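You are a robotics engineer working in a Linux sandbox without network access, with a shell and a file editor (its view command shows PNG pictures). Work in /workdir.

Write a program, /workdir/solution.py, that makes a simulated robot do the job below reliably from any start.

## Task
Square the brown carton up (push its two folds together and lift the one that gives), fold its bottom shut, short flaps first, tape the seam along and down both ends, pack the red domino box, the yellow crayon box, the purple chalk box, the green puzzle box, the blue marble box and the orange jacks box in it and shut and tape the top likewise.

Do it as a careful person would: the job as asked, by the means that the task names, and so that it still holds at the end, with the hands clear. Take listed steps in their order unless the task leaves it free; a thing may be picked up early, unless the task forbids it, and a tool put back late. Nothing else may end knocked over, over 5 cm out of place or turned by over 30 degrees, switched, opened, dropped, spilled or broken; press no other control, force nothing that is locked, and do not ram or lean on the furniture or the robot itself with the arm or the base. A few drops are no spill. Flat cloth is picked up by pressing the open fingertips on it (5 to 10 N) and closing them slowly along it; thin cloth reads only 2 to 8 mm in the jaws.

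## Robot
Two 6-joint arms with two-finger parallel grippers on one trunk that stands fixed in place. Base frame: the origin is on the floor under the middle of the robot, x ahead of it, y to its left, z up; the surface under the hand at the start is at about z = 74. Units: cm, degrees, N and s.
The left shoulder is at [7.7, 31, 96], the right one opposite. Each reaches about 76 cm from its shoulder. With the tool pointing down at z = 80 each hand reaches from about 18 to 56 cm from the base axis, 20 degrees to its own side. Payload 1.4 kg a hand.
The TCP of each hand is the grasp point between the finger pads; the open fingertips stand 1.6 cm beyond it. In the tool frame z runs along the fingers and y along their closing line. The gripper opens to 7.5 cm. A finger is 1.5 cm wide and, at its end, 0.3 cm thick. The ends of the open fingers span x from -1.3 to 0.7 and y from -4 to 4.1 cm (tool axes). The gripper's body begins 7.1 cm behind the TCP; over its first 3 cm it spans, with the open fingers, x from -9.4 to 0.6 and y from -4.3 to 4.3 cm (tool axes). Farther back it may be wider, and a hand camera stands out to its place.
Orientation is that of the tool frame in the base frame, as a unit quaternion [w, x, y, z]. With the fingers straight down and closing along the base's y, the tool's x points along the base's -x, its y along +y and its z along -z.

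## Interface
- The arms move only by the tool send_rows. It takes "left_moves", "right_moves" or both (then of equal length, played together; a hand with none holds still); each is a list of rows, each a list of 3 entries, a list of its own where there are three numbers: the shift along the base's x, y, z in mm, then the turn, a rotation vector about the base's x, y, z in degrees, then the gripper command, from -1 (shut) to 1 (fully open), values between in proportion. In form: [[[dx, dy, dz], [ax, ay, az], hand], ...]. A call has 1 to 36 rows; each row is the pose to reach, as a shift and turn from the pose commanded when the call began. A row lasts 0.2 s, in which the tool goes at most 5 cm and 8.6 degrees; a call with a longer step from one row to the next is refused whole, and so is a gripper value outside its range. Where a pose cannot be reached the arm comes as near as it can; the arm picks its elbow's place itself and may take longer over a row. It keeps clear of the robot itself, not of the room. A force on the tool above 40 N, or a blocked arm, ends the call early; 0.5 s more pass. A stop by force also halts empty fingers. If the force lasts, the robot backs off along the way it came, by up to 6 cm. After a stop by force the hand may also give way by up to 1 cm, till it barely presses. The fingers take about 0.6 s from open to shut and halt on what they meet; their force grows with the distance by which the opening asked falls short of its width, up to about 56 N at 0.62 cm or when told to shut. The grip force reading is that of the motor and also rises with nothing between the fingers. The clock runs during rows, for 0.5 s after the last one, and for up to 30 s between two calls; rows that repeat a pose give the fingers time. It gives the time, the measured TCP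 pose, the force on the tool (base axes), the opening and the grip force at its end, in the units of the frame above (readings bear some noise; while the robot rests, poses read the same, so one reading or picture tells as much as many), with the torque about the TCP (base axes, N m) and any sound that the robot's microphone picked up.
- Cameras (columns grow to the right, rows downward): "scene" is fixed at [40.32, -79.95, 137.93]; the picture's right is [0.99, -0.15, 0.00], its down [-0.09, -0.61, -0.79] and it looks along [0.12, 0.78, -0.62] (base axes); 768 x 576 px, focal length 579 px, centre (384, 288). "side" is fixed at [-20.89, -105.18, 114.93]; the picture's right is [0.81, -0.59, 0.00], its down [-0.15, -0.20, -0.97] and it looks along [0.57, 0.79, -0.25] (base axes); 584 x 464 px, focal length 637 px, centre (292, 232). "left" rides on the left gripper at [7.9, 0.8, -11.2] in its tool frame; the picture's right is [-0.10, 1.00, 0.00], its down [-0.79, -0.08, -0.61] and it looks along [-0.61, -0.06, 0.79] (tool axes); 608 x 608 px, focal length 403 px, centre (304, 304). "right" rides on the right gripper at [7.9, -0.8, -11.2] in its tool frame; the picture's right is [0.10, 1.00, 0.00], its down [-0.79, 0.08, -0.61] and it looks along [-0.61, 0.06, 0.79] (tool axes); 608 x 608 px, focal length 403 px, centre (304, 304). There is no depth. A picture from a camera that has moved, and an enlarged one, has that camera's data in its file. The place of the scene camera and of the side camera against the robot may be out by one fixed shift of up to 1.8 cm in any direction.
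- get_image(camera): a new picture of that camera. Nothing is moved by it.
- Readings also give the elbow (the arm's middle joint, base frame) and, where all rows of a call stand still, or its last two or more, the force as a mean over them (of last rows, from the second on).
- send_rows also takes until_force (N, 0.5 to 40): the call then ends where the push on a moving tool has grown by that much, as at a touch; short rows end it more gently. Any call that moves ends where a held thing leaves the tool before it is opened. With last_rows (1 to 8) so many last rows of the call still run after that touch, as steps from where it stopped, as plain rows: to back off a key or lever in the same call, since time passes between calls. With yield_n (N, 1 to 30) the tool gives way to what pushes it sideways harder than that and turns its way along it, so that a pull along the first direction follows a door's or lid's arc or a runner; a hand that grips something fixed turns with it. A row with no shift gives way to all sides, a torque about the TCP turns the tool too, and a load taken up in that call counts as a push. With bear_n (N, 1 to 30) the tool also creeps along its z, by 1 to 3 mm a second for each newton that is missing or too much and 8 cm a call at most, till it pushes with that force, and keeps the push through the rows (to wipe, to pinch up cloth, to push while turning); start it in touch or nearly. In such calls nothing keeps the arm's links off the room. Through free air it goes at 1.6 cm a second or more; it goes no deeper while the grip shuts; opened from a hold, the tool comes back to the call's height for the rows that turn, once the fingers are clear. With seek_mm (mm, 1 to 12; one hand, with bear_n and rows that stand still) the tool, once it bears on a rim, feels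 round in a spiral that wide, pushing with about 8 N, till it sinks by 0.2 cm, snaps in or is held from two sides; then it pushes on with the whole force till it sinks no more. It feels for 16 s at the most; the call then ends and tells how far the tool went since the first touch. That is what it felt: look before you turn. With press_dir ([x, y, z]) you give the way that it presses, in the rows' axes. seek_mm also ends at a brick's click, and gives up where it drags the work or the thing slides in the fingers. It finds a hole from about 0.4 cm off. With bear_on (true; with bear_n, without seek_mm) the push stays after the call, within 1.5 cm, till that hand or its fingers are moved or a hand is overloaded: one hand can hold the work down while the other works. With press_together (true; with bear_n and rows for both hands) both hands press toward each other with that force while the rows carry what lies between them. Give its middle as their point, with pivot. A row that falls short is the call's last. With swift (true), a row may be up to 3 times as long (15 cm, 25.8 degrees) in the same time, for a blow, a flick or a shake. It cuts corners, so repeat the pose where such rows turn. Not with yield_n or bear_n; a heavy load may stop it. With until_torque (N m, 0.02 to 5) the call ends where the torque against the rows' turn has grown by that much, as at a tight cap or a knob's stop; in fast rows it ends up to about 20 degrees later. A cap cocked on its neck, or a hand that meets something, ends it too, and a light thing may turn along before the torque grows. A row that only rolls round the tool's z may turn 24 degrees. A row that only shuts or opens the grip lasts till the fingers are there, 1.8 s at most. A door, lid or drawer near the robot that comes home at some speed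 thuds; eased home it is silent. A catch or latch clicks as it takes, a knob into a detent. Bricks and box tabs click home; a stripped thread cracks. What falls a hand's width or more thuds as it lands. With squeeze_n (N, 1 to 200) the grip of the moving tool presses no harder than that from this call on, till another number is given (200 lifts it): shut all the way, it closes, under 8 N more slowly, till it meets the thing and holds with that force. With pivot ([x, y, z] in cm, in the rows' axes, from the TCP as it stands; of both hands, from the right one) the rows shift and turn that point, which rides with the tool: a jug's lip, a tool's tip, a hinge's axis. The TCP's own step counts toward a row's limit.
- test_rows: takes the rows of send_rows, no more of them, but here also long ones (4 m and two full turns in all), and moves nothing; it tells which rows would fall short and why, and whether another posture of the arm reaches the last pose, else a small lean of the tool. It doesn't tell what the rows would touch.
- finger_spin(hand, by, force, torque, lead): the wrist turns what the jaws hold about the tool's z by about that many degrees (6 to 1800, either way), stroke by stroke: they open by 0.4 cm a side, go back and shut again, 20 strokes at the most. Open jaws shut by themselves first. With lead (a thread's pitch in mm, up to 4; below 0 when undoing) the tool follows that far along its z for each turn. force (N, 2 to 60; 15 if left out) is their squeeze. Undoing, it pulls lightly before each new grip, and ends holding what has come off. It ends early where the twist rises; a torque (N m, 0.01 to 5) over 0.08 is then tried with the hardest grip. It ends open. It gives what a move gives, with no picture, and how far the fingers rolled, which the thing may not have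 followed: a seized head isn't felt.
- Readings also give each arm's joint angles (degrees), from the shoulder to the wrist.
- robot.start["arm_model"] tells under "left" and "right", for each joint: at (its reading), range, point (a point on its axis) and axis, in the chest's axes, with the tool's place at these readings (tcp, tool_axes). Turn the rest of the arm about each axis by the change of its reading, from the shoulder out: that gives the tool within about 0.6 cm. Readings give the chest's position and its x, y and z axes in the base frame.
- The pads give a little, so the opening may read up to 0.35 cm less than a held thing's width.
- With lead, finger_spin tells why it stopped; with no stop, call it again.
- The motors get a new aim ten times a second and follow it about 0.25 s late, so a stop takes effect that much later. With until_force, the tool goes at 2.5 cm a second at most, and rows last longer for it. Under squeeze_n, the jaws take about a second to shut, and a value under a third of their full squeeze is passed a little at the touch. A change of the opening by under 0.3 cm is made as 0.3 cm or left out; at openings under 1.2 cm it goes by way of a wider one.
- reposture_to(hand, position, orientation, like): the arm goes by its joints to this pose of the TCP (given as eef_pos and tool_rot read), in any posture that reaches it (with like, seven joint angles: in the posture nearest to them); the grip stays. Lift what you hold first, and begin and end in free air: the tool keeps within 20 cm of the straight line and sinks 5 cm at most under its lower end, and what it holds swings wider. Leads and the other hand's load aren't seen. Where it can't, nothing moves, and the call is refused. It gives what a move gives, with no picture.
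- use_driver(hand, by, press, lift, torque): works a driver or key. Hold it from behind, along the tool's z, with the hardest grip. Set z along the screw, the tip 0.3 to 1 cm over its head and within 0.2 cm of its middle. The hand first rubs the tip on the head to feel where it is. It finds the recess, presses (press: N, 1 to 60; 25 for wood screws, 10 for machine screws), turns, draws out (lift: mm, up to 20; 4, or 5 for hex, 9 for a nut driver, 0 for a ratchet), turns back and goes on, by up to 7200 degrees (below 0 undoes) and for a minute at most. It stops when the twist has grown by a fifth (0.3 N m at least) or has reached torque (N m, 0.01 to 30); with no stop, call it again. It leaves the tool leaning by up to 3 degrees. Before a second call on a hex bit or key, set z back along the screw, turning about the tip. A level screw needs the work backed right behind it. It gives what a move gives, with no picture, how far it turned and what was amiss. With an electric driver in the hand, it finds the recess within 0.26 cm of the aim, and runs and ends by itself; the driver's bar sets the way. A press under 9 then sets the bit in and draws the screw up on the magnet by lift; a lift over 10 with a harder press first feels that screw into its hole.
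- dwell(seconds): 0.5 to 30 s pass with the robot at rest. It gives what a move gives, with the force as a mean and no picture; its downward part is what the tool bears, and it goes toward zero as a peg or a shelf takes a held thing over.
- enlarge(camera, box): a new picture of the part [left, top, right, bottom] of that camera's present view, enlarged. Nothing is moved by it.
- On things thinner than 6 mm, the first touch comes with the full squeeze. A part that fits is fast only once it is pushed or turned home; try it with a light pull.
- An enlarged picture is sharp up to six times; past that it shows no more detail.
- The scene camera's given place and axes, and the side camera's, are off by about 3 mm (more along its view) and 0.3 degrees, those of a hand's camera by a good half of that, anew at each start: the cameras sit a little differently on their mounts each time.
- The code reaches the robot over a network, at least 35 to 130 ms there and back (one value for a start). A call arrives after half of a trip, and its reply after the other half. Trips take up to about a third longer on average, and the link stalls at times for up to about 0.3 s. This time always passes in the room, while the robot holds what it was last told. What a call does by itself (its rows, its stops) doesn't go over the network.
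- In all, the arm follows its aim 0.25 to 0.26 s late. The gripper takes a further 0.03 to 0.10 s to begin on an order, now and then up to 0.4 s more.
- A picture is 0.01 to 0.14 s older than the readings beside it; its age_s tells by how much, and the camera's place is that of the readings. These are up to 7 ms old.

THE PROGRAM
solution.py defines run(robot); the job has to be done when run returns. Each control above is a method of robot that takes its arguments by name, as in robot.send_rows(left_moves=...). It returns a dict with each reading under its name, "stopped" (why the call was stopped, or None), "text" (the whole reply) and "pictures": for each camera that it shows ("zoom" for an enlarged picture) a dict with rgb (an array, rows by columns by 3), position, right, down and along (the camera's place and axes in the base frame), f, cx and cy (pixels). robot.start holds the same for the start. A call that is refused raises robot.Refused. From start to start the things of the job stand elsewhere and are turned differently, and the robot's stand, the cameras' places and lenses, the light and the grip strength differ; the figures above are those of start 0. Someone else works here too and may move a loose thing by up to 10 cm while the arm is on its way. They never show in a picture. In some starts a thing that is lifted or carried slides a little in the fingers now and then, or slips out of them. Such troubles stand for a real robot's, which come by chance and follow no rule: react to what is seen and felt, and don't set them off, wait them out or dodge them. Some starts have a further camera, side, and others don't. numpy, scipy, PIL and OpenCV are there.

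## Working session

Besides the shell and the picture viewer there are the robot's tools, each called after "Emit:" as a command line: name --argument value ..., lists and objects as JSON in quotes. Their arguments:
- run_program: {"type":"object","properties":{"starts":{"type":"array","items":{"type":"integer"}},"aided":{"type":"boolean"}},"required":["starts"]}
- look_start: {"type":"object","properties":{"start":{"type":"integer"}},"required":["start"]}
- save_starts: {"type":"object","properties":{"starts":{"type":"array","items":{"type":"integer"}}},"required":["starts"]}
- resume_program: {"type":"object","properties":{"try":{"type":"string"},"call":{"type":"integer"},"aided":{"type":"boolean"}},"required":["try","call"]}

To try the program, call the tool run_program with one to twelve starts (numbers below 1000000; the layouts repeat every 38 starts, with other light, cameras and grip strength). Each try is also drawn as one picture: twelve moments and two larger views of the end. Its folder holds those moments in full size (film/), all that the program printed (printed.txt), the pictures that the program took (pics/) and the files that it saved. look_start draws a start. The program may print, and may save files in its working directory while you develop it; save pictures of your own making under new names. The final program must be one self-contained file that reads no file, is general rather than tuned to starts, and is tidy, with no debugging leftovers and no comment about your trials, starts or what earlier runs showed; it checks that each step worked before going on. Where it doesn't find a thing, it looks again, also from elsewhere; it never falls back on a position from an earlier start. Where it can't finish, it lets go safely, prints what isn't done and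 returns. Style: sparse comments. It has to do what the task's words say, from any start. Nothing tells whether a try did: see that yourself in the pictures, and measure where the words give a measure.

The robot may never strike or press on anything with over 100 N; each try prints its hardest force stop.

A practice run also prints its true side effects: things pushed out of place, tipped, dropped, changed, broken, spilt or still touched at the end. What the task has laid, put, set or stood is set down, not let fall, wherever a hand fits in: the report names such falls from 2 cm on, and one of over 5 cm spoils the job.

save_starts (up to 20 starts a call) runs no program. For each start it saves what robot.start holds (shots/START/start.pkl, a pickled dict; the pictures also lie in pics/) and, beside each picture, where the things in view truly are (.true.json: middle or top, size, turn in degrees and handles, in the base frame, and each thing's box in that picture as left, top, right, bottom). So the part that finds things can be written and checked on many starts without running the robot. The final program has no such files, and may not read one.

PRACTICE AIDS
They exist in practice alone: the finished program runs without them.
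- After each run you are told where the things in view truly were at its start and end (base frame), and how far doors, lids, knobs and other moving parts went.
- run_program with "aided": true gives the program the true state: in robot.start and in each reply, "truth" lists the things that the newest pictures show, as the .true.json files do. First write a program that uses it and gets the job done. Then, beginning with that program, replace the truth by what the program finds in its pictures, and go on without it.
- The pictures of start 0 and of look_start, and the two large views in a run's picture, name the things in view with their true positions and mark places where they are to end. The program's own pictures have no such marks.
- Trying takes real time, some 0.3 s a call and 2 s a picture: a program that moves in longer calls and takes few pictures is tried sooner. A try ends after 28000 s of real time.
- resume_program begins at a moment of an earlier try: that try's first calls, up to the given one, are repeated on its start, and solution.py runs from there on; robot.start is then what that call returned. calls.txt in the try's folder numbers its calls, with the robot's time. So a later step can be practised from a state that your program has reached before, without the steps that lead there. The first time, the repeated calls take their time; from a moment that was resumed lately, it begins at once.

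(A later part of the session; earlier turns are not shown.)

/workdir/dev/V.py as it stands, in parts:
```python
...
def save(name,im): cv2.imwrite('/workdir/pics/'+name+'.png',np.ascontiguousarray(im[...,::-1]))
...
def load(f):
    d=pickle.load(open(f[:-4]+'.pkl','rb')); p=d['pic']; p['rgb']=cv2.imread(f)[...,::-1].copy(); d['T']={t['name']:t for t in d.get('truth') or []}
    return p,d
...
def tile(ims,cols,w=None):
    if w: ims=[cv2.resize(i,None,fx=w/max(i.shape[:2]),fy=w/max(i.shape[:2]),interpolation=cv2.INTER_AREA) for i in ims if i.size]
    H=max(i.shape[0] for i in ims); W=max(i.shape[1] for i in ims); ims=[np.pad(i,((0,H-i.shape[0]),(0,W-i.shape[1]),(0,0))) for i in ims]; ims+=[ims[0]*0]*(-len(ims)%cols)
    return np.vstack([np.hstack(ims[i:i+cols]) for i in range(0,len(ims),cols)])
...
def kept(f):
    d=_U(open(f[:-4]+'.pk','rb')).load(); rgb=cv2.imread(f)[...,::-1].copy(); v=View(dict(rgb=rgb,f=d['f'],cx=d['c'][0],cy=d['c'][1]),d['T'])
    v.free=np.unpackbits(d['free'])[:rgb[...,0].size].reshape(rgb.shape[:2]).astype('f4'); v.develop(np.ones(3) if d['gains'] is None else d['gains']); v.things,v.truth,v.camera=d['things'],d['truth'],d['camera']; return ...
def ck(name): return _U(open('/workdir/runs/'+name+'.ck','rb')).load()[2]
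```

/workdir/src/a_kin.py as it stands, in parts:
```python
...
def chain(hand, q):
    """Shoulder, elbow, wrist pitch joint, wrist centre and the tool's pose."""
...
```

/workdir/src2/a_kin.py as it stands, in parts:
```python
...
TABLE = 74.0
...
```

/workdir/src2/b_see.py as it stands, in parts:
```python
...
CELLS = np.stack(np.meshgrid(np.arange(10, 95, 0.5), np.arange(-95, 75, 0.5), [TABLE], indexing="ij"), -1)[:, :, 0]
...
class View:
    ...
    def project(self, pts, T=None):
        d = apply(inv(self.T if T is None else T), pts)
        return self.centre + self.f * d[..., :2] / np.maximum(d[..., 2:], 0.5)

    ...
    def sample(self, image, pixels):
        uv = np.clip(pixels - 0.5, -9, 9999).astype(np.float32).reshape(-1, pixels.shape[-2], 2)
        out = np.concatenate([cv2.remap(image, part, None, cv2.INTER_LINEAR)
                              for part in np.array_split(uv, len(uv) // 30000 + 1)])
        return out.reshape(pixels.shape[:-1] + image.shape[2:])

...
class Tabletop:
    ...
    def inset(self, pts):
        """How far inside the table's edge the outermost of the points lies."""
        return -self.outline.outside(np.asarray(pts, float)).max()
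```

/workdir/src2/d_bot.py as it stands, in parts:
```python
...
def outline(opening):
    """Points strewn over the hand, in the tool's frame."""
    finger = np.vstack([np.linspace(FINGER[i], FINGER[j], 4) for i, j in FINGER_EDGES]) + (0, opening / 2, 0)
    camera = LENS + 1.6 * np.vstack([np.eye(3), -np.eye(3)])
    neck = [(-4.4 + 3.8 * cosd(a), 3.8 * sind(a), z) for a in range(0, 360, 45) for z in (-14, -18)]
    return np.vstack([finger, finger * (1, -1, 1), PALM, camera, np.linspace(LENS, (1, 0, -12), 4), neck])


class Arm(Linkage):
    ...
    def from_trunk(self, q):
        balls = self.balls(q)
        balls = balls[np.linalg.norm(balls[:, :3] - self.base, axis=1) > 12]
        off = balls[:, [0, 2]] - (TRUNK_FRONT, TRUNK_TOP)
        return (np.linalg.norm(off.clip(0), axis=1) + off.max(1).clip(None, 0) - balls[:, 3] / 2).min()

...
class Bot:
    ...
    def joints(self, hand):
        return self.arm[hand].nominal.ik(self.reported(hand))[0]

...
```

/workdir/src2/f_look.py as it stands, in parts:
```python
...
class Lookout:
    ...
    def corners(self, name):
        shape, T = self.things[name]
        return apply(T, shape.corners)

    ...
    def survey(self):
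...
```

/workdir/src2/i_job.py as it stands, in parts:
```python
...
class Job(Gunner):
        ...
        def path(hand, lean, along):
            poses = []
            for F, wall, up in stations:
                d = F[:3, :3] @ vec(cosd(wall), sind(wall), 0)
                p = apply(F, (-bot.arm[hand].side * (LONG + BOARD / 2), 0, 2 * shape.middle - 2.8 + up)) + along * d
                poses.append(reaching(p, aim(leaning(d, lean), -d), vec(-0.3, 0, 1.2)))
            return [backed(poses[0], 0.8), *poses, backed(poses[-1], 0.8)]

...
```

```bash
cd /workdir && sed -n 1,30p runs/117_start32/log.txt | cut -c1-330; grep -n "release\|put:\|back_off\|let_go" runs/117_start32/trace.txt | head -40 | cut -c1-170
```

```text
  found carton 0 (50.1,-19.1,0) None
  cal sllllllllrrrrrrrrs [1 2 1 2 2 2 8 1 3 2 2 4 1 6 4 4 3 1] (50.3,-19.3,2) [-0.3 -0.1 -0.1  0.5 -1.4  0.9] [-1.4 -0.   0.2 -0.9 -2.3 -1. ]
CHECKPOINT cal call 67 t 120.2 real 110
   carton(50.3,-19.3,2) sign(75.3,-19.0,-2) gun(48.4,-49.4,11)e[-0.7 -0.3]-1 red(35.2,7.7,-53)e[0.4 0.1]0 yellow(52.3,6.1,123)e[ 0.6 -0.1]0 purple(64.5,-0.6,2)e[ 0.8 -0.3]-0 green(64.0,11.3,89)e[ 0.8 -0.3]-0 blue(42.8,24.2,13)e[ 0.5 -0.1]0 orange(67.0,25.1,32)e[ 0.8 -0.4]-0
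CHECKPOINT survey call 83 t 143.5 real 135
  found gun 0 (54.2,-54.1,35) ([51.4, -57.2, 76.9], 36.0, 0)
  found red  (35.6,14.5,126) ([35.1, 14.4, 75.7], -54.0, 0)
  !! FAIL take:1297>plan:1349 the red has moved
  see g:2731>recover:2479 (50.3,-19.3,2)->(50.2,-19.3,2) r0 w2 n693 sh0.70 sc0.81 v3 | [42.2, -19.6, 74.2] yaw 3.0 tilt 0 wall 2.0 
  !! FAIL release:1336>send:728 left hand would fall short: row 2, 3 (row 2: the arm would meet the robot's body; short by 0.3 cm an
  !! FAIL let_go:1391>send:728 left hand would fall short: row 1, 2, 3 (row 1: the arm would meet the robot's body; short by 0.6 cm
  !! FAIL back_off:840>send:728 left hand would fall short: row 1, 2, 3, 4, 5, 6, 7 (row 1: the arm would meet the robot's body; sho
  see g:2731>recover:2479 (50.2,-19.3,2)->(50.3,-19.3,2) r0 w2 n696 sh0.65 sc0.72 v3 | [42.2, -19.6, 74.2] yaw 3.0 tilt 0 wall 2.0 
  !! FAIL put:1360>send:728 left hand would fall short: row 1, 2, 4, 5, 6, 7 (row 1: the arm would meet the robot's body; short 
  !! FAIL back_off:840>send:728 left hand would fall short: row 1, 2, 3, 4, 5, 6, 7 (row 1: the arm would meet the robot's body; sho
  !! FAIL back_off:840>send:728 left hand would fall short: row 1 (row 1: the arm would meet the robot's body; short by 0.8 cm and 1
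  !! FAIL back_off:840>send:728 left hand would fall short: row 1 (row 1: the arm would meet the robot's body; short by 0.7 cm and 1
  see g:2731>recover:2479 (50.3,-19.3,2)->(50.2,-19.4,2) r0 w2 n697 sh0.67 sc0.79 v3 | [42.2, -19.6, 74.2] yaw 3.0 tilt 0 wall 2.0 
   carton(50.2,-19.4,2) sign(75.3,-19.0,-2) red(35.6,14.5,-54)e[0.5 0.1]-0 green(64.0,11.3,89)e[ 0.8 -0.3]-0 blue(42.8,24.2,13)e[ 0.5 -0.1]0 orange(67.0,25.1,32)e[ 0.8 -0.4]-0 gun(51.4,-57.1,35)e[-0.   0.1]-1 yellow(54.0,29.0,90)e[ 0.9 -0.2]-1 purple(36.0,32.0,20)e[ 1.  -0.2]-2
  spot [ 43. -13.]
CHECKPOINT room call 237 t 387.9 real 323
  see square:1919>lay_out:1522 (47.0,-24.0,-63)->(48.7,-24.0,-46) r0 w2 n282 sh0.87 sc0.87 v1 | [43.0, -18.7, 74.2] yaw -46.0 tilt 0 wall 2.0 
  see square:1919>lay_out:1522 (47.0,-24.0,-90)->(48.8,-24.2,-74) r0 w2 n282 sh0.96 sc0.94 v1 | [46.2, -16.9, 74.2] yaw -74.0 tilt 0 wall 2.0 
  see square:1919>lay_out:1522 (47.0,-24.0,-90)->(47.7,-24.1,-84) r0 w2 n282 sh0.98 sc0.88 v1 | [46.4, -16.7, 74.2] yaw -84.0 tilt 0 wall 2.0 
  see square:1919>lay_out:1522 (47.0,-24.0,-90)->(47.4,-24.1,-86) r0 w2 n282 sh0.98 sc0.89 v1 | [46.3, -16.7, 74.2] yaw -86.0 tilt 0 wall 2.0 
CHECKPOINT square call 376 t 649.0 real 532
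  see stand:2070>set_on_end:2062 (43.0,-13.0,-90)->(43.4,-12.0,-90) r-90 w90 n841 sh0.50 sc0.16 v3 | [35.3, -11.9, 86.1] yaw -89.0 tilt 90 wall 86.7 
CHECKPOINT stand call 405 t 703.1 real 581
  see true_up:2087>see_shear:2074 (43.4,-12.0,-90)->(43.4,-12.0,-90) r-90 w90 n833 sh0.50 sc0.14 v3 | [35.3, -11.9, 86.1] yaw -89.0 tilt 90 wall 86.7 
  see fold_and_tape:2370>fold_short_flaps:2170 (43.6,-12.1,-89)->(43.6,-12.0,-85) r-90 w90 n447 sh0.50 sc0.32 v3 | [35.3, -12.3, 86.1] yaw -85.0 tilt 90 wall 87.4 lbf=64 rbf=63
40:93 put:1358>travel:907 r [ 47.6 -62.6  79.9] e[ 0.2 -0.1  0.4] r0 w2.19
41:94 put:1359>release:1332 r [ 47.6 -62.6  76.9] e[ 0.2 -0.1  0.4] r0 w2.19
42:95 release:1333>settle:822 r [ 47.5 -62.5  76.3] e[ 0.   0.  -0.1] r0 w2.19
43:96 put:1359>release:1334 r [ 47.6 -62.6  75.2] e[ 0.1 -0.1  0.3] r1 w2.19
44:97 put:1359>release:1336 r [ 47.5 -62.6  75.1] e[ 0.  -0.1  0.1] r1 w2.19 p[-0. -0. -1.]
45:98 put:1359>release:1337 r [ 47.5 -62.6  75.1] e[ 0.1 -0.   0.1] r1 w2.19
46:99 release:1338>jaws:848 r [ 47.4 -62.5  74.8] e[-0.1  0.  -0.2] r0 w5.47
47:100 move_gun:1665>put:1360 r [ 46.1 -63.1  81.6] e[-0.   0.4 -1. ] r1 w5.47
59:118 let_go:1388>jaws:848 l [ 31.4  16.4 100.3] e[0.  0.3 0.1] r1 w0.0
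60:119 recover:2469>let_go:1391 l [ 31.4  16.5 100.2] e[-0.   0.1 -0.1] r0 w0.0
61:120 let_go:1388>jaws:848 r [ 46.1 -63.3  82.2] e[ 0.   0.2 -0.3] r0 w0.0
62:121 recover:2469>let_go:1391 r [ 46.1 -63.2  81.7] e[-0.   0.1 -0.6] r0 w0.0
78:144 put:1358>travel:907 l [54.  29.2 79.2] e[-0.   0.2 -0.1] r0 w5.17
79:145 put:1359>release:1332 l [54.  29.2 76.3] e[0.  0.2 0.1] r0 w5.17
80:146 release:1333>settle:822 l [54.  28.9 76.3] e[0.  0.  0.1] r0 w5.17
81:147 put:1359>release:1334 l [54.2 28.9 75. ] e[ 0.2 -0.   0.3] r0 w5.17
82:148 put:1359>release:1336 l [53.9 28.9 74.5] e[-0.1 -0.  -0.2] r0 w5.17 p[-0. -0. -1.]
83:149 put:1359>release:1337 l [53.9 28.9 74.5] e[-0.1 -0.  -0.2] r0 w5.17
84:150 release:1338>jaws:848 l [53.9 28.9 74.4] e[-0.1 -0.  -0.3] r0 w7.37
85:151 move_toy:1487>put:1360 l [53.9 29.6 82.2] e[-0.1 -0.2 -0.4] r1 w7.37
98:166 put:1358>travel:907 l [34.2 31.2 78.9] e[ 0.2 -0.   0. ] r0 w4.48
99:168 put:1359>release:1332 l [33.7 31.2 75.6] e[-0.2 -0.  -0.3] r1 w4.48
100:169 release:1333>settle:822 l [34.2 31.3 76.1] e[0.2 0.  0.2] r1 w4.48
101:170 release:1333>settle:822 l [33.9 31.3 75.7] e[-0.1  0.  -0.2] r0 w4.48
102:171 put:1359>release:1334 l [33.8 31.3 74.1] e[-0.2  0.1 -0.3] r0 w4.48
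103:173 let_go:1380>jaws:848 l [33.8 31.3 74.2] e[-0.2  0.  -0.3] r0 w4.48 p[-0. -0. -1.]
104:175 let_go:1388>jaws:848 r [ 39.4 -31.4  93.8] e[-0.1  0.1 -0.1] r0 w0.0
105:176 recover:2469>let_go:1391 r [ 39.4 -31.3  93.8] e[-0.  0.  0.] r0 w0.0
106:178 let_go:1393>back_off:840 l [33.8 31.3 79.3] e[0.1 0.  0.1] r0 w4.48
107:179 put:1358>travel:907 l [62.  -0.2 78.2] e[-0.4  0.3 -0.7] r1 w4.48
108:180 put:1359>release:1332 l [62.1 -0.2 75.3] e[-0.3  0.3 -0.6] r1 w4.48
109:181 release:1333>settle:822 l [62.4 -0.5 75.7] e[-0.   0.1 -0.2] r0 w4.48
110:182 put:1359>release:1334 l [62.3 -0.5 74.5] e[-0.1  0.   0.1] r0 w4.48
111:183 put:1359>release:1336 l [62.3 -0.5 74.4] e[-0.1  0.1  0. ] r0 w4.48 p[-0. -0. -1.]
112:184 put:1359>release:1337 l [62.4 -0.5 74.4] e[-0.   0.1  0. ] r0 w4.48
113:185 release:1338>jaws:848 l [62.5 -0.5 74.6] e[0.  0.1 0.1] r0 w6.69
114:186 let_go:1397>put:1360 l [60.2 -0.5 80.9] e[ 0.1  0.2 -0.6] r0 w6.69
129:208 put:1358>travel:907 l [34.6 31.3 79.8] e[ 0.3 -0.1  0.3] r1 w4.48
130:209 put:1359>release:1332 l [34.1 31.4 76.3] e[-0.2 -0.  -0.2] r1 w4.48
131:210 release:1333>settle:822 l [34.5 31.5 76.7] e[0.2 0.1 0.2] r1 w4.48
```

```bash
cd /workdir && for s in $(seq 0 37); do f=$(ls -d runs/*_start$s 2>/dev/null | while read d; do grep -l "sign(" $d/log.txt 2>/dev/null; done | tail -1); [ -n "$f" ] && echo "$s $(grep -m1 'sign(' $f | grep -o 'carton([^)]*)\|sign([^)]*)\|gun([^)]*)' | tr '\n' ' ') $(grep -m1 spot $f)"; done; cat src2/a_kin.py | sed -n 90,208p
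```

```text
0 carton(48.1,-24.4,-98) sign(75.8,-20.1,1) gun(63.0,-54.7,-3)    spot [ 43. -13.]
1 carton(49.7,-21.6,-74) sign(71.1,-23.1,-0) gun(51.2,-54.2,28)    spot [ 43. -13.]
2 carton(40.6,-29.3,-95) sign(65.1,-25.4,-0) gun(57.4,-62.7,3)    spot [ 43. -13.]
4 carton(48.1,-30.0,-68) sign(70.7,-28.0,2) gun(54.5,-62.0,0)    spot [ 43. -13.]
6 carton(53.7,-26.4,-121) sign(81.7,-32.4,2) gun(60.7,-57.5,-10)    spot [ 45. -13.]
7 carton(50.2,-15.3,-146) sign(73.7,-18.9,-8) gun(57.4,-58.3,-7)    spot [ 43. -13.]
8 carton(42.9,-26.8,-92) sign(68.2,-16.6,1) gun(53.1,-58.1,-13)    spot [ 43. -13.]
12 carton(49.0,-34.1,-67) sign(69.7,-28.0,1) gun(69.9,-69.8,-19)    spot [ 45. -13.]
13 carton(43.0,-17.3,-90) sign(69.5,-20.0,-0) gun(43.6,-51.7,9)    spot [ 43. -13.]
16 carton(28.8,-26.6,-81) sign(57.8,-26.7,-0) gun(40.9,-60.8,9)    spot [ 43. -13.]
18 carton(51.7,-22.9,-117) sign(78.2,-20.3,4) gun(52.5,-53.7,26)    spot [ 43. -13.]
19 carton(37.1,-21.8,-90) sign(63.4,-24.8,-0) gun(41.6,-50.7,-103)    spot [ 43. -13.]
20 carton(47.7,-18.6,-32) sign(71.6,-26.8,-2) gun(48.6,-44.8,11)    spot [ 43. -13.]
21 carton(49.0,-12.4,-90) sign(75.9,-14.3,0) gun(49.0,-46.7,9)    spot [ 43. -13.]
23 carton(53.8,-19.9,-72) sign(73.3,-25.4,-8) gun(51.0,-58.2,33)    spot [ 43. -13.]
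24 carton(48.1,-13.7,-112) sign(74.4,-14.3,0) gun(48.0,-46.7,9)    spot [ 43. -13.]
25 carton(45.5,-24.1,-76) sign(74.9,-28.7,-5) gun(57.4,-60.7,-11)    spot [ 43. -13.]
26 carton(53.4,-31.4,-83) sign(84.7,-29.6,-0) gun(58.2,-60.7,11)    spot [ 49. -13.]
28 carton(48.6,-16.1,-105) sign(78.3,-5.2,3) gun(58.9,-42.5,22)    spot [ 46. -13.]
29 carton(35.6,-22.0,-106) sign(64.0,-27.6,-8) gun(47.0,-60.7,2)    spot [ 43. -13.]
30 carton(44.2,-8.4,-40) sign(70.5,-11.5,-7) gun(41.3,-52.4,14)    spot [ 43. -13.]
31 carton(54.3,11.8,-39) sign(66.6,33.6,52) gun(89.9,-0.1,46)    spot [ 43. -13.]
32 carton(50.3,-19.3,2) sign(75.3,-19.0,-2) gun(48.4,-49.4,11)    spot [ 43. -13.]
33 carton(44.9,-35.4,-60) sign(73.5,-34.9,4) gun(65.6,-68.5,-10)    spot [ 43. -13.]
34 carton(43.4,-22.8,-93) sign(67.0,-19.1,-15) gun(54.5,-60.6,28)    spot [ 43. -13.]
35 carton(44.2,-36.3,-109) sign(68.2,-42.4,-8) gun(42.4,-68.9,5)    spot [ 43. -13.]
36 carton(48.0,-33.9,-66) sign(82.0,-24.3,-2) gun(56.9,-69.8,2)    spot [ 45. -13.]
37 carton(47.7,-26.8,-90) sign(74.7,-28.4,1) gun(48.3,-60.9,10)    spot [ 43. -13.]

def shifted(T, d):
    return pose(T[:3, 3] + d, T[:3, :3])


def turned(T, R, about):
    return pose(about + R @ (T[:3, 3] - about), R @ T[:3, :3])


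def blend(A, B, t):
    turn = to_rotvec(B[:3, :3] @ A[:3, :3].T)
    return pose(A[:3, 3] + t * (B[:3, 3] - A[:3, 3]), from_rotvec(turn * t) @ A[:3, :3])


def gap(A, B):
    return np.linalg.norm(A[:3, 3] - B[:3, 3]), np.linalg.norm(to_rotvec(B[:3, :3] @ A[:3, :3].T))


def aim(z, x):
    """Tool axes with the fingers along z and the camera's side as near to x as can be."""
    z = unit(z)
    y = unit(np.cross(z, x))
    return np.column_stack([np.cross(y, z), y, z])


def placed(x, y, yaw, z=TABLE):
    return pose((x, y, z), rot(Z, yaw))


def yaw_of(T):
    return atand(T[1, 0], T[0, 0])


def nudged(T, x):
    """The pose after a shift (cm) and a turn (degrees) in its own axes."""
    return T @ pose(x[:3], from_rotvec(x[3:6]))


def leaning(toward, deg):
    """The direction that points down, tilted by deg toward a level direction."""
    return -Z * cosd(deg) + np.asarray(toward, float) * sind(deg)


def reaching(p, R, point=FINGERTIP):
    """The pose with the axes R that puts a point of the tool at p."""
    return pose(np.asarray(p, float) - R @ point, R)


class Linkage:
    """An arm's kinematics, with the errors of its joints' zeros and of its place."""

    def __init__(self, hand):
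        self.side = 1.0 if hand == "left" else -1.0
        self.offset, self.shift = np.zeros(6), np.zeros(3)

    @property
    def base(self):
        return vec(6, 30 * self.side, 96) + self.shift

    def chain(self, q):
        """Shoulder, elbow, wrist pitch joint, wrist centre and the tool's pose."""
        s, q = self.side, q + self.offset
        yaw = rot(Z, -s * q[0])
        shoulder = self.base + 2 * yaw[:, 0]
        elbow = shoulder + UPPER * yaw @ vec(sind(q[1]), 0, cosd(q[1]))
        a = q[1] + q[2] - FORE_BEND
        pitch = elbow + FORE * yaw @ vec(sind(a), 0, cosd(a))
        Rp = yaw @ rot(Y, q[1] + q[2] + q[3] - 180)
        wrist = pitch - WRIST * Rp[:, 2]
        R = Rp @ rot(X, s * (q[4] - 90)) @ rot(Z, s * q[5]) @ DOWN
        return shoulder, elbow, pitch, wrist, pose(wrist + R @ TCP_FROM_WRIST, R)

    def fk(self, q):
        return self.chain(q)[4]

    def ik(self, T):
        """Joint angles, and their margin in degrees to the nearest limit (negative: out of reach)."""
        s = self.side
        w = T[:3, 3] - T[:3, :3] @ TCP_FROM_WRIST - self.base
        yaw = atand(w[1], w[0])
        M = rot(Z, -yaw) @ T[:3, :3] @ DOWN
        roll = -np.degrees(np.arcsin(np.clip(M[1, 2], -1, 1)))
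        pitch, spin = atand(M[0, 2], M[2, 2]), atand(M[1, 0], M[1, 1])
        r, h = np.hypot(w[0], w[1]) - 2 + WRIST * sind(pitch), w[2] + WRIST * cosd(pitch)
        d = np.hypot(r, h)
        bend = np.degrees(np.arccos(np.clip((d * d - UPPER ** 2 - FORE ** 2) / (2 * UPPER * FORE), -1, 1)))
        q2 = atand(r, h) - atand(FORE * sind(bend), UPPER + FORE * cosd(bend))
        q3 = bend + FORE_BEND
        q = vec(-s * yaw, q2, q3, pitch + 180 - q2 - q3, 90 + s * roll, s * spin) - self.offset
        return q, min((q - Q_LOW).min(), (Q_HIGH - q).min(), 6 * (UPPER + FORE - 0.4 - d))

    def margin(self, *poses):
        return min(self.ik(T)[1] for T in poses)

    def give(self, q, force, point):
        """The degrees by which the joints give while they exert this force at a point of the tool."""
        s = self.side
        shoulder, elbow, pitch, wrist, T = self.chain(q)
        across = rot(Z, -s * q[0])[:, 1]
        axes = [-s * Z, across, across, across, s * np.cross(across, unit(pitch - wrist)), -s * T[:3, 2]]
        places = [self.base, shoulder, elbow, pitch, wrist, wrist]
        torque = np.einsum("ij,ij->i", axes, np.cross(apply(T, point) - places, force)) / 100
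        return np.degrees(torque / STIFFNESS)

    def eased(self, T, point=FINGERTIP, margin=3.0):
        """The pose, spun and pitched about a point of the tool by as little as its reach asks for."""
        p, spin = apply(T, point), self.ik(T)[0][5]
        excess = np.clip(spin - np.clip(spin, Q_LOW[5] + margin + 1, Q_HIGH[5] - margin - 1), -14, 14)
        T = turned(T, rot(T[:3, 2], self.side * excess), p)
        across = np.cross(Z, apply(T, -TCP_FROM_WRIST) - self.base)
        best = None
        for deg in sorted(np.arange(-30, 61.0), key=abs):
            U = turned(T, rot(across, -deg), p)
            m = self.margin(U)
            if m >= margin:
                return U
            if best is None or m > best[0] + 0.2:
                best = m, U
        return best[1]
```

```bash
cd /workdir && cat > /tmp/t1.py <<'EOF'
import sys; sys.path.insert(0,'/workdir/dev')
from V import *
import pickle
def rows(d):
    f=open(f'/workdir/runs/{d}/joints.pk','rb')
    while True:
        try: yield pickle.load(f)
        except EOFError: return
j=ck('117_start32/survey'); arm=j.bot.arm['left']
for n,name,k,d in rows('117_start32'):
    if n in (166,168,169,171,173,178,208,209,210,211,212,213,214,215,216):
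        q=d['left'][1]; sh,el,pi,wr,T=arm.chain(q)
        print(n,q.round(0),'ft %.1f'%arm.from_trunk(q),'elbow',el.round(0),'pitch',pi.round(1),'wrist',wr.round(1),'z',T[:3,2].round(2),'x',T[:3,0].round(2))
EOF
python3 /tmp/t1.py; grep -h "meet the robot" runs/1*/log.txt | cut -c1-120 | sort | uniq -c | head -20; sed -n 1,40p src2/a_kin.py
```

```text
166 [  6.  -4. 164. -20. 108.  19.] ft 1.8 elbow [  7.  30. 122.] pitch [ 21.   28.7 101.1] wrist [25.7 28.3 95.4] z [ 0.63  0.22 -0.74] x [-0.7  -0.25 -0.67]
168 [  6.   9. 166. -34. 108.  19.] ft 1.4 elbow [ 13.  30. 122.] pitch [21.  28.7 98. ] wrist [25.6 28.3 92.2] z [ 0.62  0.22 -0.75] x [-0.71 -0.25 -0.66]
169 [  6.   8. 166. -34. 108.  19.] ft 1.7 elbow [ 12.  30. 122.] pitch [20.9 28.7 98.2] wrist [25.6 28.2 92.5] z [ 0.64  0.23 -0.74] x [-0.69 -0.25 -0.68]
171 [  6.  16. 167. -41. 109.  19.] ft 1.4 elbow [ 16.  29. 121.] pitch [20.9 28.7 96.5] wrist [25.5 28.2 90.7] z [ 0.62  0.23 -0.75] x [-0.7  -0.25 -0.66]
173 [  6.  16. 167. -42. 109.  19.] ft 1.4 elbow [ 16.  29. 121.] pitch [20.9 28.7 96.5] wrist [25.5 28.2 90.7] z [ 0.62  0.23 -0.75] x [-0.7  -0.25 -0.67]
178 [  6.  -6. 164. -17. 108.  19.] ft 1.5 elbow [  6.  30. 122.] pitch [ 20.9  28.8 101.6] wrist [25.5 28.3 95.8] z [ 0.63  0.23 -0.75] x [-0.7  -0.26 -0.67]
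208 [  6.  -6. 163. -17. 108.  18.] ft 2.2 elbow [  6.  30. 122.] pitch [ 21.3  28.8 101.8] wrist [26.  28.3 96.2] z [ 0.64  0.22 -0.74] x [-0.69 -0.25 -0.68]
209 [  6.   6. 165. -31. 108.  18.] ft 1.8 elbow [ 12.  30. 122.] pitch [21.3 28.8 98.6] wrist [25.9 28.4 92.9] z [ 0.62  0.22 -0.75] x [-0.71 -0.25 -0.66]
210 [  6.   6. 165. -31. 108.  19.] ft 2.1 elbow [ 11.  30. 122.] pitch [21.3 28.8 98.8] wrist [26.  28.4 93.1] z [ 0.64  0.23 -0.74] x [-0.69 -0.25 -0.68]
211 [  6.   6. 165. -31. 108.  19.] ft 2.2 elbow [ 11.  30. 122.] pitch [21.2 28.8 98.8] wrist [26.  28.4 93.1] z [ 0.64  0.23 -0.73] x [-0.69 -0.26 -0.68]
212 [  6.  13. 166. -38. 108.  19.] ft 1.9 elbow [ 15.  29. 122.] pitch [21.3 28.8 97.2] wrist [25.9 28.4 91.4] z [ 0.63  0.23 -0.74] x [-0.7  -0.26 -0.67]
214 [  6.  13. 166. -38. 108.  19.] ft 1.7 elbow [ 15.  29. 121.] pitch [21.2 28.8 97.1] wrist [25.8 28.4 91.3] z [ 0.62  0.24 -0.75] x [-0.7  -0.26 -0.66]
216 [  6.  13. 166. -38. 108.  19.] ft 1.7 elbow [ 15.  29. 121.] pitch [21.2 28.8 97.1] wrist [25.8 28.4 91.3] z [ 0.62  0.24 -0.75] x [-0.7  -0.26 -0.66]
      2   !! FAIL back_off:840>send:728 left hand would fall short: row 1 (row 1: the arm would meet the robot's body; short by 
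      2   !! FAIL back_off:840>send:728 left hand would fall short: row 1, 2, 3, 4, 5, 6, 7 (row 1: the arm would meet the robot
      2   !! FAIL back_off:840>send:728 right hand would fall short: row 1 (row 1: the arm would meet the robot's body; short by
      1   !! FAIL let_go:1390>send:728 right hand would fall short: row 1, 2, 3, 4 (row 1: the arm would meet the robot's body; 
      1   !! FAIL let_go:1391>send:728 left hand would fall short: row 1, 2, 3 (row 1: the arm would meet the robot's body; shor
      1   !! FAIL move_toy:1485>take:1311 row 1 (row 1: the arm would meet the robot's body; short by 0.5 cm and 0.0 degrees)
      1   !! FAIL put:1360>send:728 left hand would fall short: row 1, 2, 4, 5, 6, 7 (row 1: the arm would meet the robot's body
      1   !! FAIL release:1336>send:728 left hand would fall short: row 2, 3 (row 2: the arm would meet the robot's body; short 
      1   !! STOP move_toy:1485>take:1311 row 1 (row 1: the arm would meet the robot's body; short by 0.5 cm and 0.0 degrees)
import re
from contextlib import suppress
from functools import lru_cache
from itertools import product

import cv2
import numpy as np
from scipy import ndimage
from scipy.optimize import least_squares
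from scipy.spatial.transform import Rotation

# ---------------------------------------------------------------- geometry

X, Y, Z = np.eye(3)
TABLE = 74.0
HANDS = ("left", "right")
OTHER = {"left": "right", "right": "left"}
DOWN = np.diag([-1.0, 1.0, -1.0])
Q_LOW = np.array([-148.0, -88, 2, -88, 2, -118])
Q_HIGH = np.array([173.0, 118, 175, 88, 178, 118])
UPPER, FORE, FORE_BEND, WRIST = 26.4, 25.224, 13.76, 7.4
TCP_FROM_WRIST = np.array([4.4, 0, 16.63])
STIFFNESS = np.array([80.0, 80, 80, 10, 10, 10])  # N m/rad
STICTION = np.array([0.3, 1.2, 0.7, 0.9, 1.1, 1.0])  # degrees
FINGERTIP = np.array([0, 0, 1.6])


class Failure(Exception):
    pass


class Moved(Failure):
    pass


def expect(condition, complaint):
    if not condition:
        raise Failure(complaint)
```

```bash
cd /workdir && cat > /tmp/t1.py <<'EOF'
import pickle,glob,numpy as np,re,collections
def rows(d):
    f=open(f'{d}/joints.pk','rb')
    while True:
        try: yield pickle.load(f)
        except EOFError: return
C=collections.defaultdict(list)
for d in sorted(glob.glob('/workdir/runs/11[67]_*')):
    tr={int(l.split()[0]):l.split()[1] for l in open(d+'/trace.txt')}
    for n,name,k,dd in rows(d):
        for h in dd:
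            q=dd[h][0]
            if q[2]>160 and h+'_moves' in k: C[re.sub(r':\d+','',tr.get(n,'?'))].append((round(q[2]),round(q[3]),round(q[1]),d[-2:]))
for k,v in C.items(): print(k,len(v),sorted(v)[-4:])
EOF
python3 /tmp/t1.py
```

```text
up_the_wall>settle 3 [(164, -48, -24, '24'), (164, -48, -24, '24'), (164, -47, -24, '24')]
up_the_wall>go 5 [(164, -49, -26, '24'), (164, -46, -26, '24'), (164, -46, -26, '24'), (165, -48, -27, '24')]
slide>clamp 13 [(162, -40, 20, '16'), (163, -22, 1, '24'), (163, -13, 1, 't0'), (164, -45, 21, '24')]
clamp>settle 18 [(162, -31, 18, '30'), (163, -44, 21, '24'), (163, -35, 22, 't0'), (163, -34, 22, 't0')]
stand_back>travel 1 [(165, 4, -37, '30')]
put>release 6 [(166, -39, 13, '32'), (166, -31, 5, '32'), (167, -38, 14, '32'), (167, -35, 9, '32')]
release>settle 4 [(166, -32, 5, '32'), (166, -32, 7, '32'), (167, -35, 7, '32'), (167, -35, 9, '32')]
let_go>jaws 2 [(167, -42, 16, '32'), (167, -38, 14, '32')]
let_go>back_off 2 [(167, -42, 16, '32'), (167, -39, 14, '32')]
put>travel 1 [(163, -17, -6, '32')]
release>jaws 1 [(167, -38, 14, '32')]
recover>let_go 1 [(167, -38, 14, '32')]
```

```bash
cd /workdir && sed -n '/^class Tabletop/,$p' src2/b_see.py src2/c_things.py | head -70; cat > /tmp/t1.py <<'EOF'
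import sys,glob; sys.path.insert(0,'/workdir/dev')
from V import *
for f in sorted(glob.glob('/workdir/runs/1[01]*/survey.ck')):
    try: j=ck(f[14:-3])
    except Exception as e: print(f,e); continue
    print(f[14:-10],[next((x for x in range(10, 70) if j.table.inset([(x, y, TABLE)]) > 0), None) for y in (30,10,-8, -20,-40,-60)], end=' | ')
EOF
python3 /tmp/t1.py
```

```text
class Tabletop:
    """The outline of the table, from the views that show its colour."""

    def __init__(self, views):
        seen, blue = np.sum([from_above(v, "table") for v in views], 0)
        solid = ndimage.binary_opening((blue > 0.7 * seen) & (seen > 0.9), iterations=3)
        labels, count = ndimage.label(solid)
        sizes = np.bincount(labels.ravel())
        keep = solid & (sizes[labels] > 0.15 * sizes[1:].max(initial=0))
        keep &= keep.sum(1, keepdims=True) > 36
        if not keep.any():
            raise Failure("the table is not to be seen")
        self.outline = Prism(cv2.convexHull(CELLS[keep][:, :2].astype(np.float32))[:, 0], -1e3, 1e3, "table")
        self.bare = blue > 0.5 * seen

    def inset(self, pts):
        """How far inside the table's edge the outermost of the points lies."""
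        return -self.outline.outside(np.asarray(pts, float)).max()


# ---------------------------------------------------------------- the things

LONG, WIDE, BOARD, FLAP, HINGE = 11.0, 7.5, 0.35, 7.62, 4.57


def panels(wall, bottom, top, frame):
    """The carton's boards. In the frame, at its middle, x runs along the long walls and y to its top."""
    lean, parts = WIDE * vec(cosd(wall), 0, sind(wall)), []
    folds = [-LONG * X - lean, LONG * X - lean, LONG * X + lean, -LONG * X + lean]
    for i in range(4):
        a, b = folds[i], folds[(i + 1) % 4]
        half, hinge = np.linalg.norm(b - a) / 2, HINGE - BOARD * (i % 2)
        T = frame @ pose((a + b) / 2, np.column_stack([unit(b - a), Y, np.cross(unit(b - a), Y)]))
        parts.append(block((-half, half), (-hinge, hinge), (-BOARD, 0), "card", T))
        for end, angle in ((-1, bottom[i]), (1, top[i])):
            if angle is not None:
                F = T @ pose((0, end * hinge, -BOARD / 2), rot(X, end * angle))
                parts.append(block((0.25 - half, half - 0.25), (0, end * FLAP), (-BOARD / 2, BOARD / 2), "card", F))
    return parts


OPEN, SHUT = (0, 0, 0, 0), (90, 90, 90, 90)


@lru_cache(maxsize=None)
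def carton(roll, wall=90, bottom=OPEN, top=OPEN):
    """The carton on the table, rolled about its length: 0 on a long wall, -90 bottom up, 90 upright."""
    frame = pose(R=rot(X, roll))
    low = min(part.corners[:, 2].min() for part in panels(wall, bottom, top, frame))
    shape = Shape(panels(wall, bottom, top, shifted(frame, -low * Z)), 1.0)
    shape.middle, shape.roll, shape.wall, shape.flaps, shape.limp = -low, roll, wall, (0, 0, 0), max(bottom) < 45
    return shape


TOYS = {"red": (10, 4.8, 3.4), "yellow": (9.2, 5.2, 2.2), "purple": (8.5, 4.5, 2.6),
        "green": (7.5, 5.5, 3.6), "blue": (7, 5, 3.6), "orange": (6.2, 4.4, 3.0)}


@lru_cache(maxsize=None)
def toy(colour, size):
    shape = Shape([block((-size[0] / 2, size[0] / 2), (-size[1] / 2, size[1] / 2), (0, size[2]), colour)], 0.6)
    shape.size = size
    return shape


ROLLER, HANDLE = vec(10.9, -6.1, 3.2), vec(-8.6, -3.0, 2.3)


def gun_parts(T):
    return [disc((0, 0), 5.4, (0.8, 5.6), "tape", T), disc((0, 0), 3.65, (5.5, 5.65), "red", T),
101_start12 [None, 34, 34, 34, 34, 34] | 101_start19 [25, 18, 18, 18, 18, 18] | 102_start10 [23, 19, 15, 13, 11, 11] | 102_start13 [23, 21, 19, 17, 15, 15] | 102_start16 [26, 20, 20, 20, 20, 20] | 102_start18 [30, 30, 30, 30, 30, 30] | 102_start19 [36, 17, 15, 14, 11, 11] | 102_start20 [24, 23, 23, 23, 23, 23] | 102_start21 [29, 29, 29, 29, 29, 29] | 102_start22 [31, 29, 29, 29, 29, 29] | 106_start13 [24, 24, 24, 24, 24, 24] | 106_start18 [30, 30, 30, 30, 30, 30] | 106_start23 [29, 29, 29, 29, 29, 29] | 106_start24 [29, 29, 28, 28, 28, 28] | 106_start25 [28, 28, 28, 28, 28, 28] | 106_start26 [38, 38, 38, 38, 38, 38] | 106_start27 [18, 17, 15, 14, 12, 11] | 106_start28 [35, 35, 35, 35, 35, 35] | 116_start12 [None, 34, 34, 34, 34, 34] | 116_start18 [30, 30, 30, 30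, 30, 30] | 116_start24 [29, 29, 28, 28, 28, 28] | 116_start28 [35, 35, 35, 35, 35, 35] | 116_start29 [19, 19, 19, 19, 19, 19] | 116_start30 [24, 24, 24, 24, 24, 24] | 116_start33 [None, 28, 28, 28, 28, 28] | 117_start0 [29, 29, 29, 29, 29, 29] | 117_start16 [26, 20, 20, 20, 20, 20] | 117_start31 [14, 18, 21, 24, 27, 31] | 117_start32 [29, 29, 29, 29, 29, 29] | 117_start34 [26, 24, 24, 24, 24, 24] | 117_start35 [None, 24, 24, 24, 24, 24] | 117_start36 [None, 34, 34, 34, 34, 34] | 117_start37 [38, 28, 28, 28, 28, 28] | 
```

```bash
cd /workdir && sed -n 1,125p src2/b_see.py; grep -n "def from_above" -A22 src2/b_see.py; cat dev/V.py
```

```text
# ---------------------------------------------------------------- models and pictures

# hue and its half range in degrees, least and most saturation
COLOURS = {"card": (37, 10, 0.25, 0.57), "table": (201, 14, 0.12, 0.38), "red": (1, 11, 0.38, 1.1),
           "yellow": (51, 9, 0.54, 1.1), "purple": (264, 24, 0.3, 1.1), "green": (133, 28, 0.3, 1.1),
           "blue": (217, 12, 0.45, 1.1), "orange": (24, 8, 0.47, 1.1), "tape": (33, 8, 0.52, 1.1),
           "white": (0, 999, -1, 0.13)}
SHADED_CARD = (53, 16, 0.14, 0.4, 0.48)
CELLS = np.stack(np.meshgrid(np.arange(10, 95, 0.5), np.arange(-95, 75, 0.5), [TABLE], indexing="ij"), -1)[:, :, 0]


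class Prism:
    """An upright convex prism in the frame T."""

    def __init__(self, outline, low, high, colour, T=np.eye(4)):
        flat, n = np.asarray(outline, float), len(outline)
        side = np.roll(flat, -1, 0) - flat
        normals = np.vstack([np.column_stack([side[:, 1], -side[:, 0], np.zeros(n)]), -Z, Z])
        self.normals = normals / np.linalg.norm(normals, axis=1, keepdims=True) @ T[:3, :3].T
        self.corners = apply(T, np.vstack([np.column_stack([flat, np.full(n, z)]) for z in (low, high)]))
        self.limits = (self.corners @ self.normals.T).max(0)
        self.colour = colour
        self.edges = [e for i in range(n) for e in
                      ((i, (i + 1) % n, i, n), (n + i, n + (i + 1) % n, i, n + 1), (i, n + i, i, (i - 1) % n))]

    def outside(self, pts):
        return (pts @ self.normals.T - self.limits).max(-1)

    def hides(self, pts, eye):
        room, rate = self.limits - 0.02 - pts @ self.normals.T, (eye - pts) @ self.normals.T
        t = room / np.where(np.abs(rate) < 1e-9, 1e-9, rate)
        return np.where(rate < 0, t, 0).max(1, initial=0) < np.where(rate >= 0, t, 1).min(1, initial=1)


def block(xs, ys, zs, colour, T=np.eye(4)):
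    (a, b), (c, d) = sorted(xs), sorted(ys)
    return Prism([(a, c), (b, c), (b, d), (a, d)], *sorted(zs), colour, T)


def disc(centre, radius, zs, colour, T):
    return Prism([(centre[0] + radius * cosd(a), centre[1] + radius * sind(a)) for a in range(0, 360, 15)],
                 *zs, colour, T)


class Shape:
    """A thing made of prisms, with points strewn along its edges."""

    def __init__(self, parts, spacing):
        self.parts, rows, colours = parts, [], []
        for part in parts:
            for i, j, f, g in part.edges:
                a, b = part.corners[i], part.corners[j]
                n = int(np.linalg.norm(b - a) / spacing + 0.5)
                rows += [(a + (b - a) * (k + 0.5) / n, unit(b - a), part.normals[f], part.normals[g])
                         for k in range(n)]
                colours += [part.colour] * n
        rows = np.array(rows)
        p, n1, n2 = rows[:, 0], rows[:, 2], rows[:, 3]
        buried = [np.min([part.outside(p + 0.07 * d) for part in parts], 0) < 0 for d in (n1 - n2, n2 - n1)]
        keep = ~(buried[0] | buried[1])
        self.rows, self.colours = rows[keep], np.array(colours)[keep]
        self.corners = np.vstack([part.corners for part in parts])

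    def hides(self, pts, eye):
        return np.any([part.hides(pts, eye) for part in self.parts], 0)

    def seen_from(self, eye):
        """The edge points in sight, the way across each edge, whether it is on the outline, and its colour."""
        p, along, n1, n2 = self.rows.transpose(1, 0, 2)
        a, b = ((eye - p) * n1).sum(1) > 0, ((eye - p) * n2).sum(1) > 0
        across = np.cross(along, eye - p)
        across /= np.linalg.norm(across, axis=1, keepdims=True) + 1e-9
        across *= np.sign((across * (n1 + n2)).sum(1))[:, None]
        keep = np.where((n1 * n2).sum(1) > 0.9, a ^ b, a | b)
        keep[keep] = ~self.hides(p[keep], eye)
        p, along, across = p[keep], along[keep], across[keep]
        return p, along, across, ~self.hides(p + 0.12 * across, eye), self.colours[keep]

    def clearance(self, pts):
        return np.min([part.outside(pts) for part in self.parts], 0)


class View:
    """A picture, the pose of its camera, and which of its pixels show nothing of the robot."""

    def __init__(self, picture, T):
        self.T, self.f, self.centre = T, picture["f"], vec(picture["cx"], picture["cy"])
        self.rgb = cv2.GaussianBlur(np.asarray(picture["rgb"], np.float32) / 255, (0, 0), 0.7)
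        self.free = np.ones(self.rgb.shape[:2], np.float32)

    def cast(self):
        """The gains that give the table its own colour."""
        pixels = self.project(CELLS[30:120:3, 70:250:3])
        rgb = self.sample(self.rgb, pixels)[self.sample(self.free, pixels) > 0.99] + 0.01
        tint = np.log(rgb / rgb[:, 1:2])[(rgb[:, 2] > rgb[:, 0]) & (rgb[:, 1] > np.maximum(rgb[:, 0], 0.25))]
        if len(tint) < 100:
            return None
        middle = np.median(tint, 0)
        for radius in (0.15, 0.08, 0.05):
            off = np.linalg.norm(tint - middle, axis=1)
            middle = tint[off <= max(radius, np.percentile(off, 20))].mean(0)
        return np.exp(vec(-0.2, 0, 0.08) - middle)

    def develop(self, gains):
        self.rgb = np.clip(self.rgb * np.asarray(gains, np.float32), 0, 1)
        self.lab, self.hsv = (cv2.cvtColor(self.rgb, code) for code in (cv2.COLOR_RGB2Lab, cv2.COLOR_RGB2HSV))
        self.maps = {}

    def shrink(self):
        """Forgets all of the picture but where it shows the table."""
        self.maps = {"table": self.likeness("table")}
        self.rgb = self.lab = self.hsv = None

    def project(self, pts, T=None):
        d = apply(inv(self.T if T is None else T), pts)
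        return self.centre + self.f * d[..., :2] / np.maximum(d[..., 2:], 0.5)

    def on_level(self, pixels, z):
        d = (np.asarray(pixels, float) - self.centre) / self.f
        d = np.concatenate([d, np.ones(d.shape[:-1] + (1,))], -1) @ self.T[:3, :3].T
        return self.T[:3, 3] + d * (z - self.T[2, 3]) / np.minimum(d[..., 2:], -1e-3)

    def cover(self, pts, radius):
267:def from_above(view, colour, height=0.0):
268-    """For each cell of a level over the table: whether the view shows it, and how much it is of the colour."""
269-    pixels = view.project(CELLS + height * Z)
270-    free = view.sample(view.free, pixels)
271-    return free, free * view.sample(view.likeness(colour), pixels)
272-
273-
274-def spots(view, colour, height, size, count):
275-    """Where patches of a colour, about that many cm across, lie at a height over the table."""
276-    heat = ndimage.gaussian_filter(from_above(view, colour, height)[1], 0.7 * size)
277-    peaks = np.argwhere((heat == ndimage.maximum_filter(heat, int(2 * size))) & (heat > 0.15))
278-    return [CELLS[i, j] for i, j in sorted(peaks, key=lambda p: -heat[p[0], p[1]])[:count]]
279-
280-
281-class Tabletop:
282-    """The outline of the table, from the views that show its colour."""
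283-
284-    def __init__(self, views):
285-        seen, blue = np.sum([from_above(v, "table") for v in views], 0)
286-        solid = ndimage.binary_opening((blue > 0.7 * seen) & (seen > 0.9), iterations=3)
287-        labels, count = ndimage.label(solid)
288-        sizes = np.bincount(labels.ravel())
289-        keep = solid & (sizes[labels] > 0.15 * sizes[1:].max(initial=0))
import glob, pickle, json, os, sys, time
for _f in sorted(glob.glob('/workdir/src2/*.py')): exec(open(_f).read())
np.set_printoptions(precision=2, suppress=True, linewidth=200)
def save(name,im): cv2.imwrite('/workdir/pics/'+name+'.png',np.ascontiguousarray(im[...,::-1]))
def truths(s):
    T={}
    for f in glob.glob(f'/workdir/shots/{s}/pics/*.true.json'):
        d=json.load(open(f)); d=d if isinstance(d,list) else d.get('things',d)
        for t in d: T.setdefault(t['name'],t)
    return T
def flat_true(T):
    ref={'left wall':(-3.5,0),'back wall':(15,0),'right wall':(18.5,0),'front bottom flap':(0,-8.4),'front top flap':(0,8.4),'back bottom flap':(15,-8.4),'back top flap':(15,8.4),'left bottom flap':(-3.5,-8),'left top flap':(-3.5,8),'right bottom flap':(18.5,-8),'right top flap':(18.5,8)}
    A=np.array([v for k,v in ref.items() if 'brown carton '+k in T]); B=np.array([T['brown carton '+k]['centre'][:2] for k in ref if 'brown carton '+k in T])
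    a,b=A-A.mean(0),B-B.mean(0); yaw=atand((a[:,0]*b[:,1]-a[:,1]*b[:,0]).sum(),(a*b).sum()); R=rot(Z,yaw)
    return pose((*(B.mean(0)-R[:2,:2]@A.mean(0)),74),R)@pose((7.5,0,0))
class Fake:
    def __init__(self,start): self.start=start
def startbot(s): return Bot(Fake(pickle.load(open(f'/workdir/shots/{s}/start.pkl','rb'))))
def load(f):
    d=pickle.load(open(f[:-4]+'.pkl','rb')); p=d['pic']; p['rgb']=cv2.imread(f)[...,::-1].copy(); d['T']={t['name']:t for t in d.get('truth') or []}
    return p,d
def loadview(b,f):
    p,d=load(f); b.last=d['last']; v=b.view(f[:-4].split('_')[-1],picture=p); v.truth=d['T']; return v
def draw(v,items,k=1.0,mask=True,crop=None):
    im=cv2.resize((v.rgb*255*(.55+.45*v.free[...,None] if mask else 1)).astype('u1'),None,fx=k,fy=k,interpolation=cv2.INTER_CUBIC); allp=[]
    for sh,T in items:
        p,al,ac,out,_=sh.seen_from(apply(inv(T),v.T[:3,3])); allp.append(v.project(apply(T,p))*k)
        for a,b,o in zip(v.project(apply(T,p-.15*al))*k-.5,v.project(apply(T,p+.15*al))*k-.5,out):
            if np.abs(a).max()<5000 and np.abs(b).max()<5000: cv2.line(im,tuple((a*8).round().astype(int).tolist()),tuple((b*8).round().astype(int).tolist()),(255,0,255) if o else (0,255,0),1,cv2.LINE_AA,3)
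    if crop:
        P=np.vstack(allp); lo=np.maximum(P.min(0)-crop,0).astype(int); hi=np.maximum((P.max(0)+crop).astype(int),lo+5); im=im[lo[1]:hi[1],lo[0]:hi[0]]
    return im
def tile(ims,cols,w=None):
    if w: ims=[cv2.resize(i,None,fx=w/max(i.shape[:2]),fy=w/max(i.shape[:2]),interpolation=cv2.INTER_AREA) for i in ims if i.size]
    H=max(i.shape[0] for i in ims); W=max(i.shape[1] for i in ims); ims=[np.pad(i,((0,H-i.shape[0]),(0,W-i.shape[1]),(0,0))) for i in ims]; ims+=[ims[0]*0]*(-len(ims)%cols)
    return np.vstack([np.hstack(ims[i:i+cols]) for i in range(0,len(ims),cols)])
def calibrated(s):
    b=startbot(s); a,b.scene_error,b.G=pickle.load(open(f'/tmp/cal{s}.pkl','rb'))
    for h in a: b.arm[h].offset,b.arm[h].shift,b.arm[h].mount=a[h]
    return b
def jsonview(b,f,h,w=7.5):
    p=json.load(open(f[:-4]+'.json')); p['rgb']=cv2.imread(f)[...,::-1].copy()
    if h in HANDS:
        st=b.robot.start; b.last=st; M=inv(b.reported(h))@camera_pose(st['pictures'][h]); T=camera_pose(p)@inv(M); x,y,z,ww=Rotation.from_matrix(T[:3,:3]).as_quat()
        b.last={**st,h+'_eef_pos':T[:3,3],h+'_tool_rot':[ww,x,y,z],h+'_gripper_width':w}
    return b.view(h,picture=p)
def fitted(s):
    b=startbot(s); v=b.view('scene',picture=b.last['pictures']['scene']); v.T=pickle.load(open('/tmp/scenefits.pkl','rb'))[s]; return b,v
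class _U(pickle.Unpickler):
    def persistent_load(self, k): return None if k=='robot' else globals().get(k) or globals()['Lookout']
def kept(f):
    d=_U(open(f[:-4]+'.pk','rb')).load(); rgb=cv2.imread(f)[...,::-1].copy(); v=View(dict(rgb=rgb,f=d['f'],cx=d['c'][0],cy=d['c'][1]),d['T'])
    v.free=np.unpackbits(d['free'])[:rgb[...,0].size].reshape(rgb.shape[:2]).astype('f4'); v.develop(np.ones(3) if d['gains'] is None else d['gains']); v.things,v.truth,v.camera=d['things'],d['truth'],d['camera']; return v
def ck(name): return _U(open('/workdir/runs/'+name+'.ck','rb')).load()[2]
```

```bash
cd /workdir && cat > /tmp/t1.py <<'EOF'
import sys,glob; sys.path.insert(0,'/workdir/dev')
from V import *
ims=[]
for r in ['117_start31','106_start27','102_start13','102_start10','102_start19','106_start13']:
    j=ck(r+'/survey'); im=np.repeat((j.table.bare*160).astype('u1')[...,None],3,2).copy()
    P=j.table.outline.corners[:len(j.table.outline.corners)//2]
    cv2.polylines(im,[np.column_stack([(P[:,1]+95)*2,(P[:,0]-10)*2]).astype('i4')],True,(255,0,0))
    ims.append(cv2.resize(im[::-1,::-1],None,fx=1.3,fy=1.3))
    f=sorted(glob.glob(f'/workdir/runs/{r}/s*_survey_scene.png'))[0]
    v=kept(f); px=v.project(CELLS); ims.append(cv2.resize((v.sample(v.rgb,px)*255*(.3+.7*v.sample(v.free,px)[...,None])).astype('u1')[::-1,::-1],None,fx=1.3,fy=1.3))
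save('a',tile(ims,2))
EOF
python3 /tmp/t1.py
```

```text
(no output)
```

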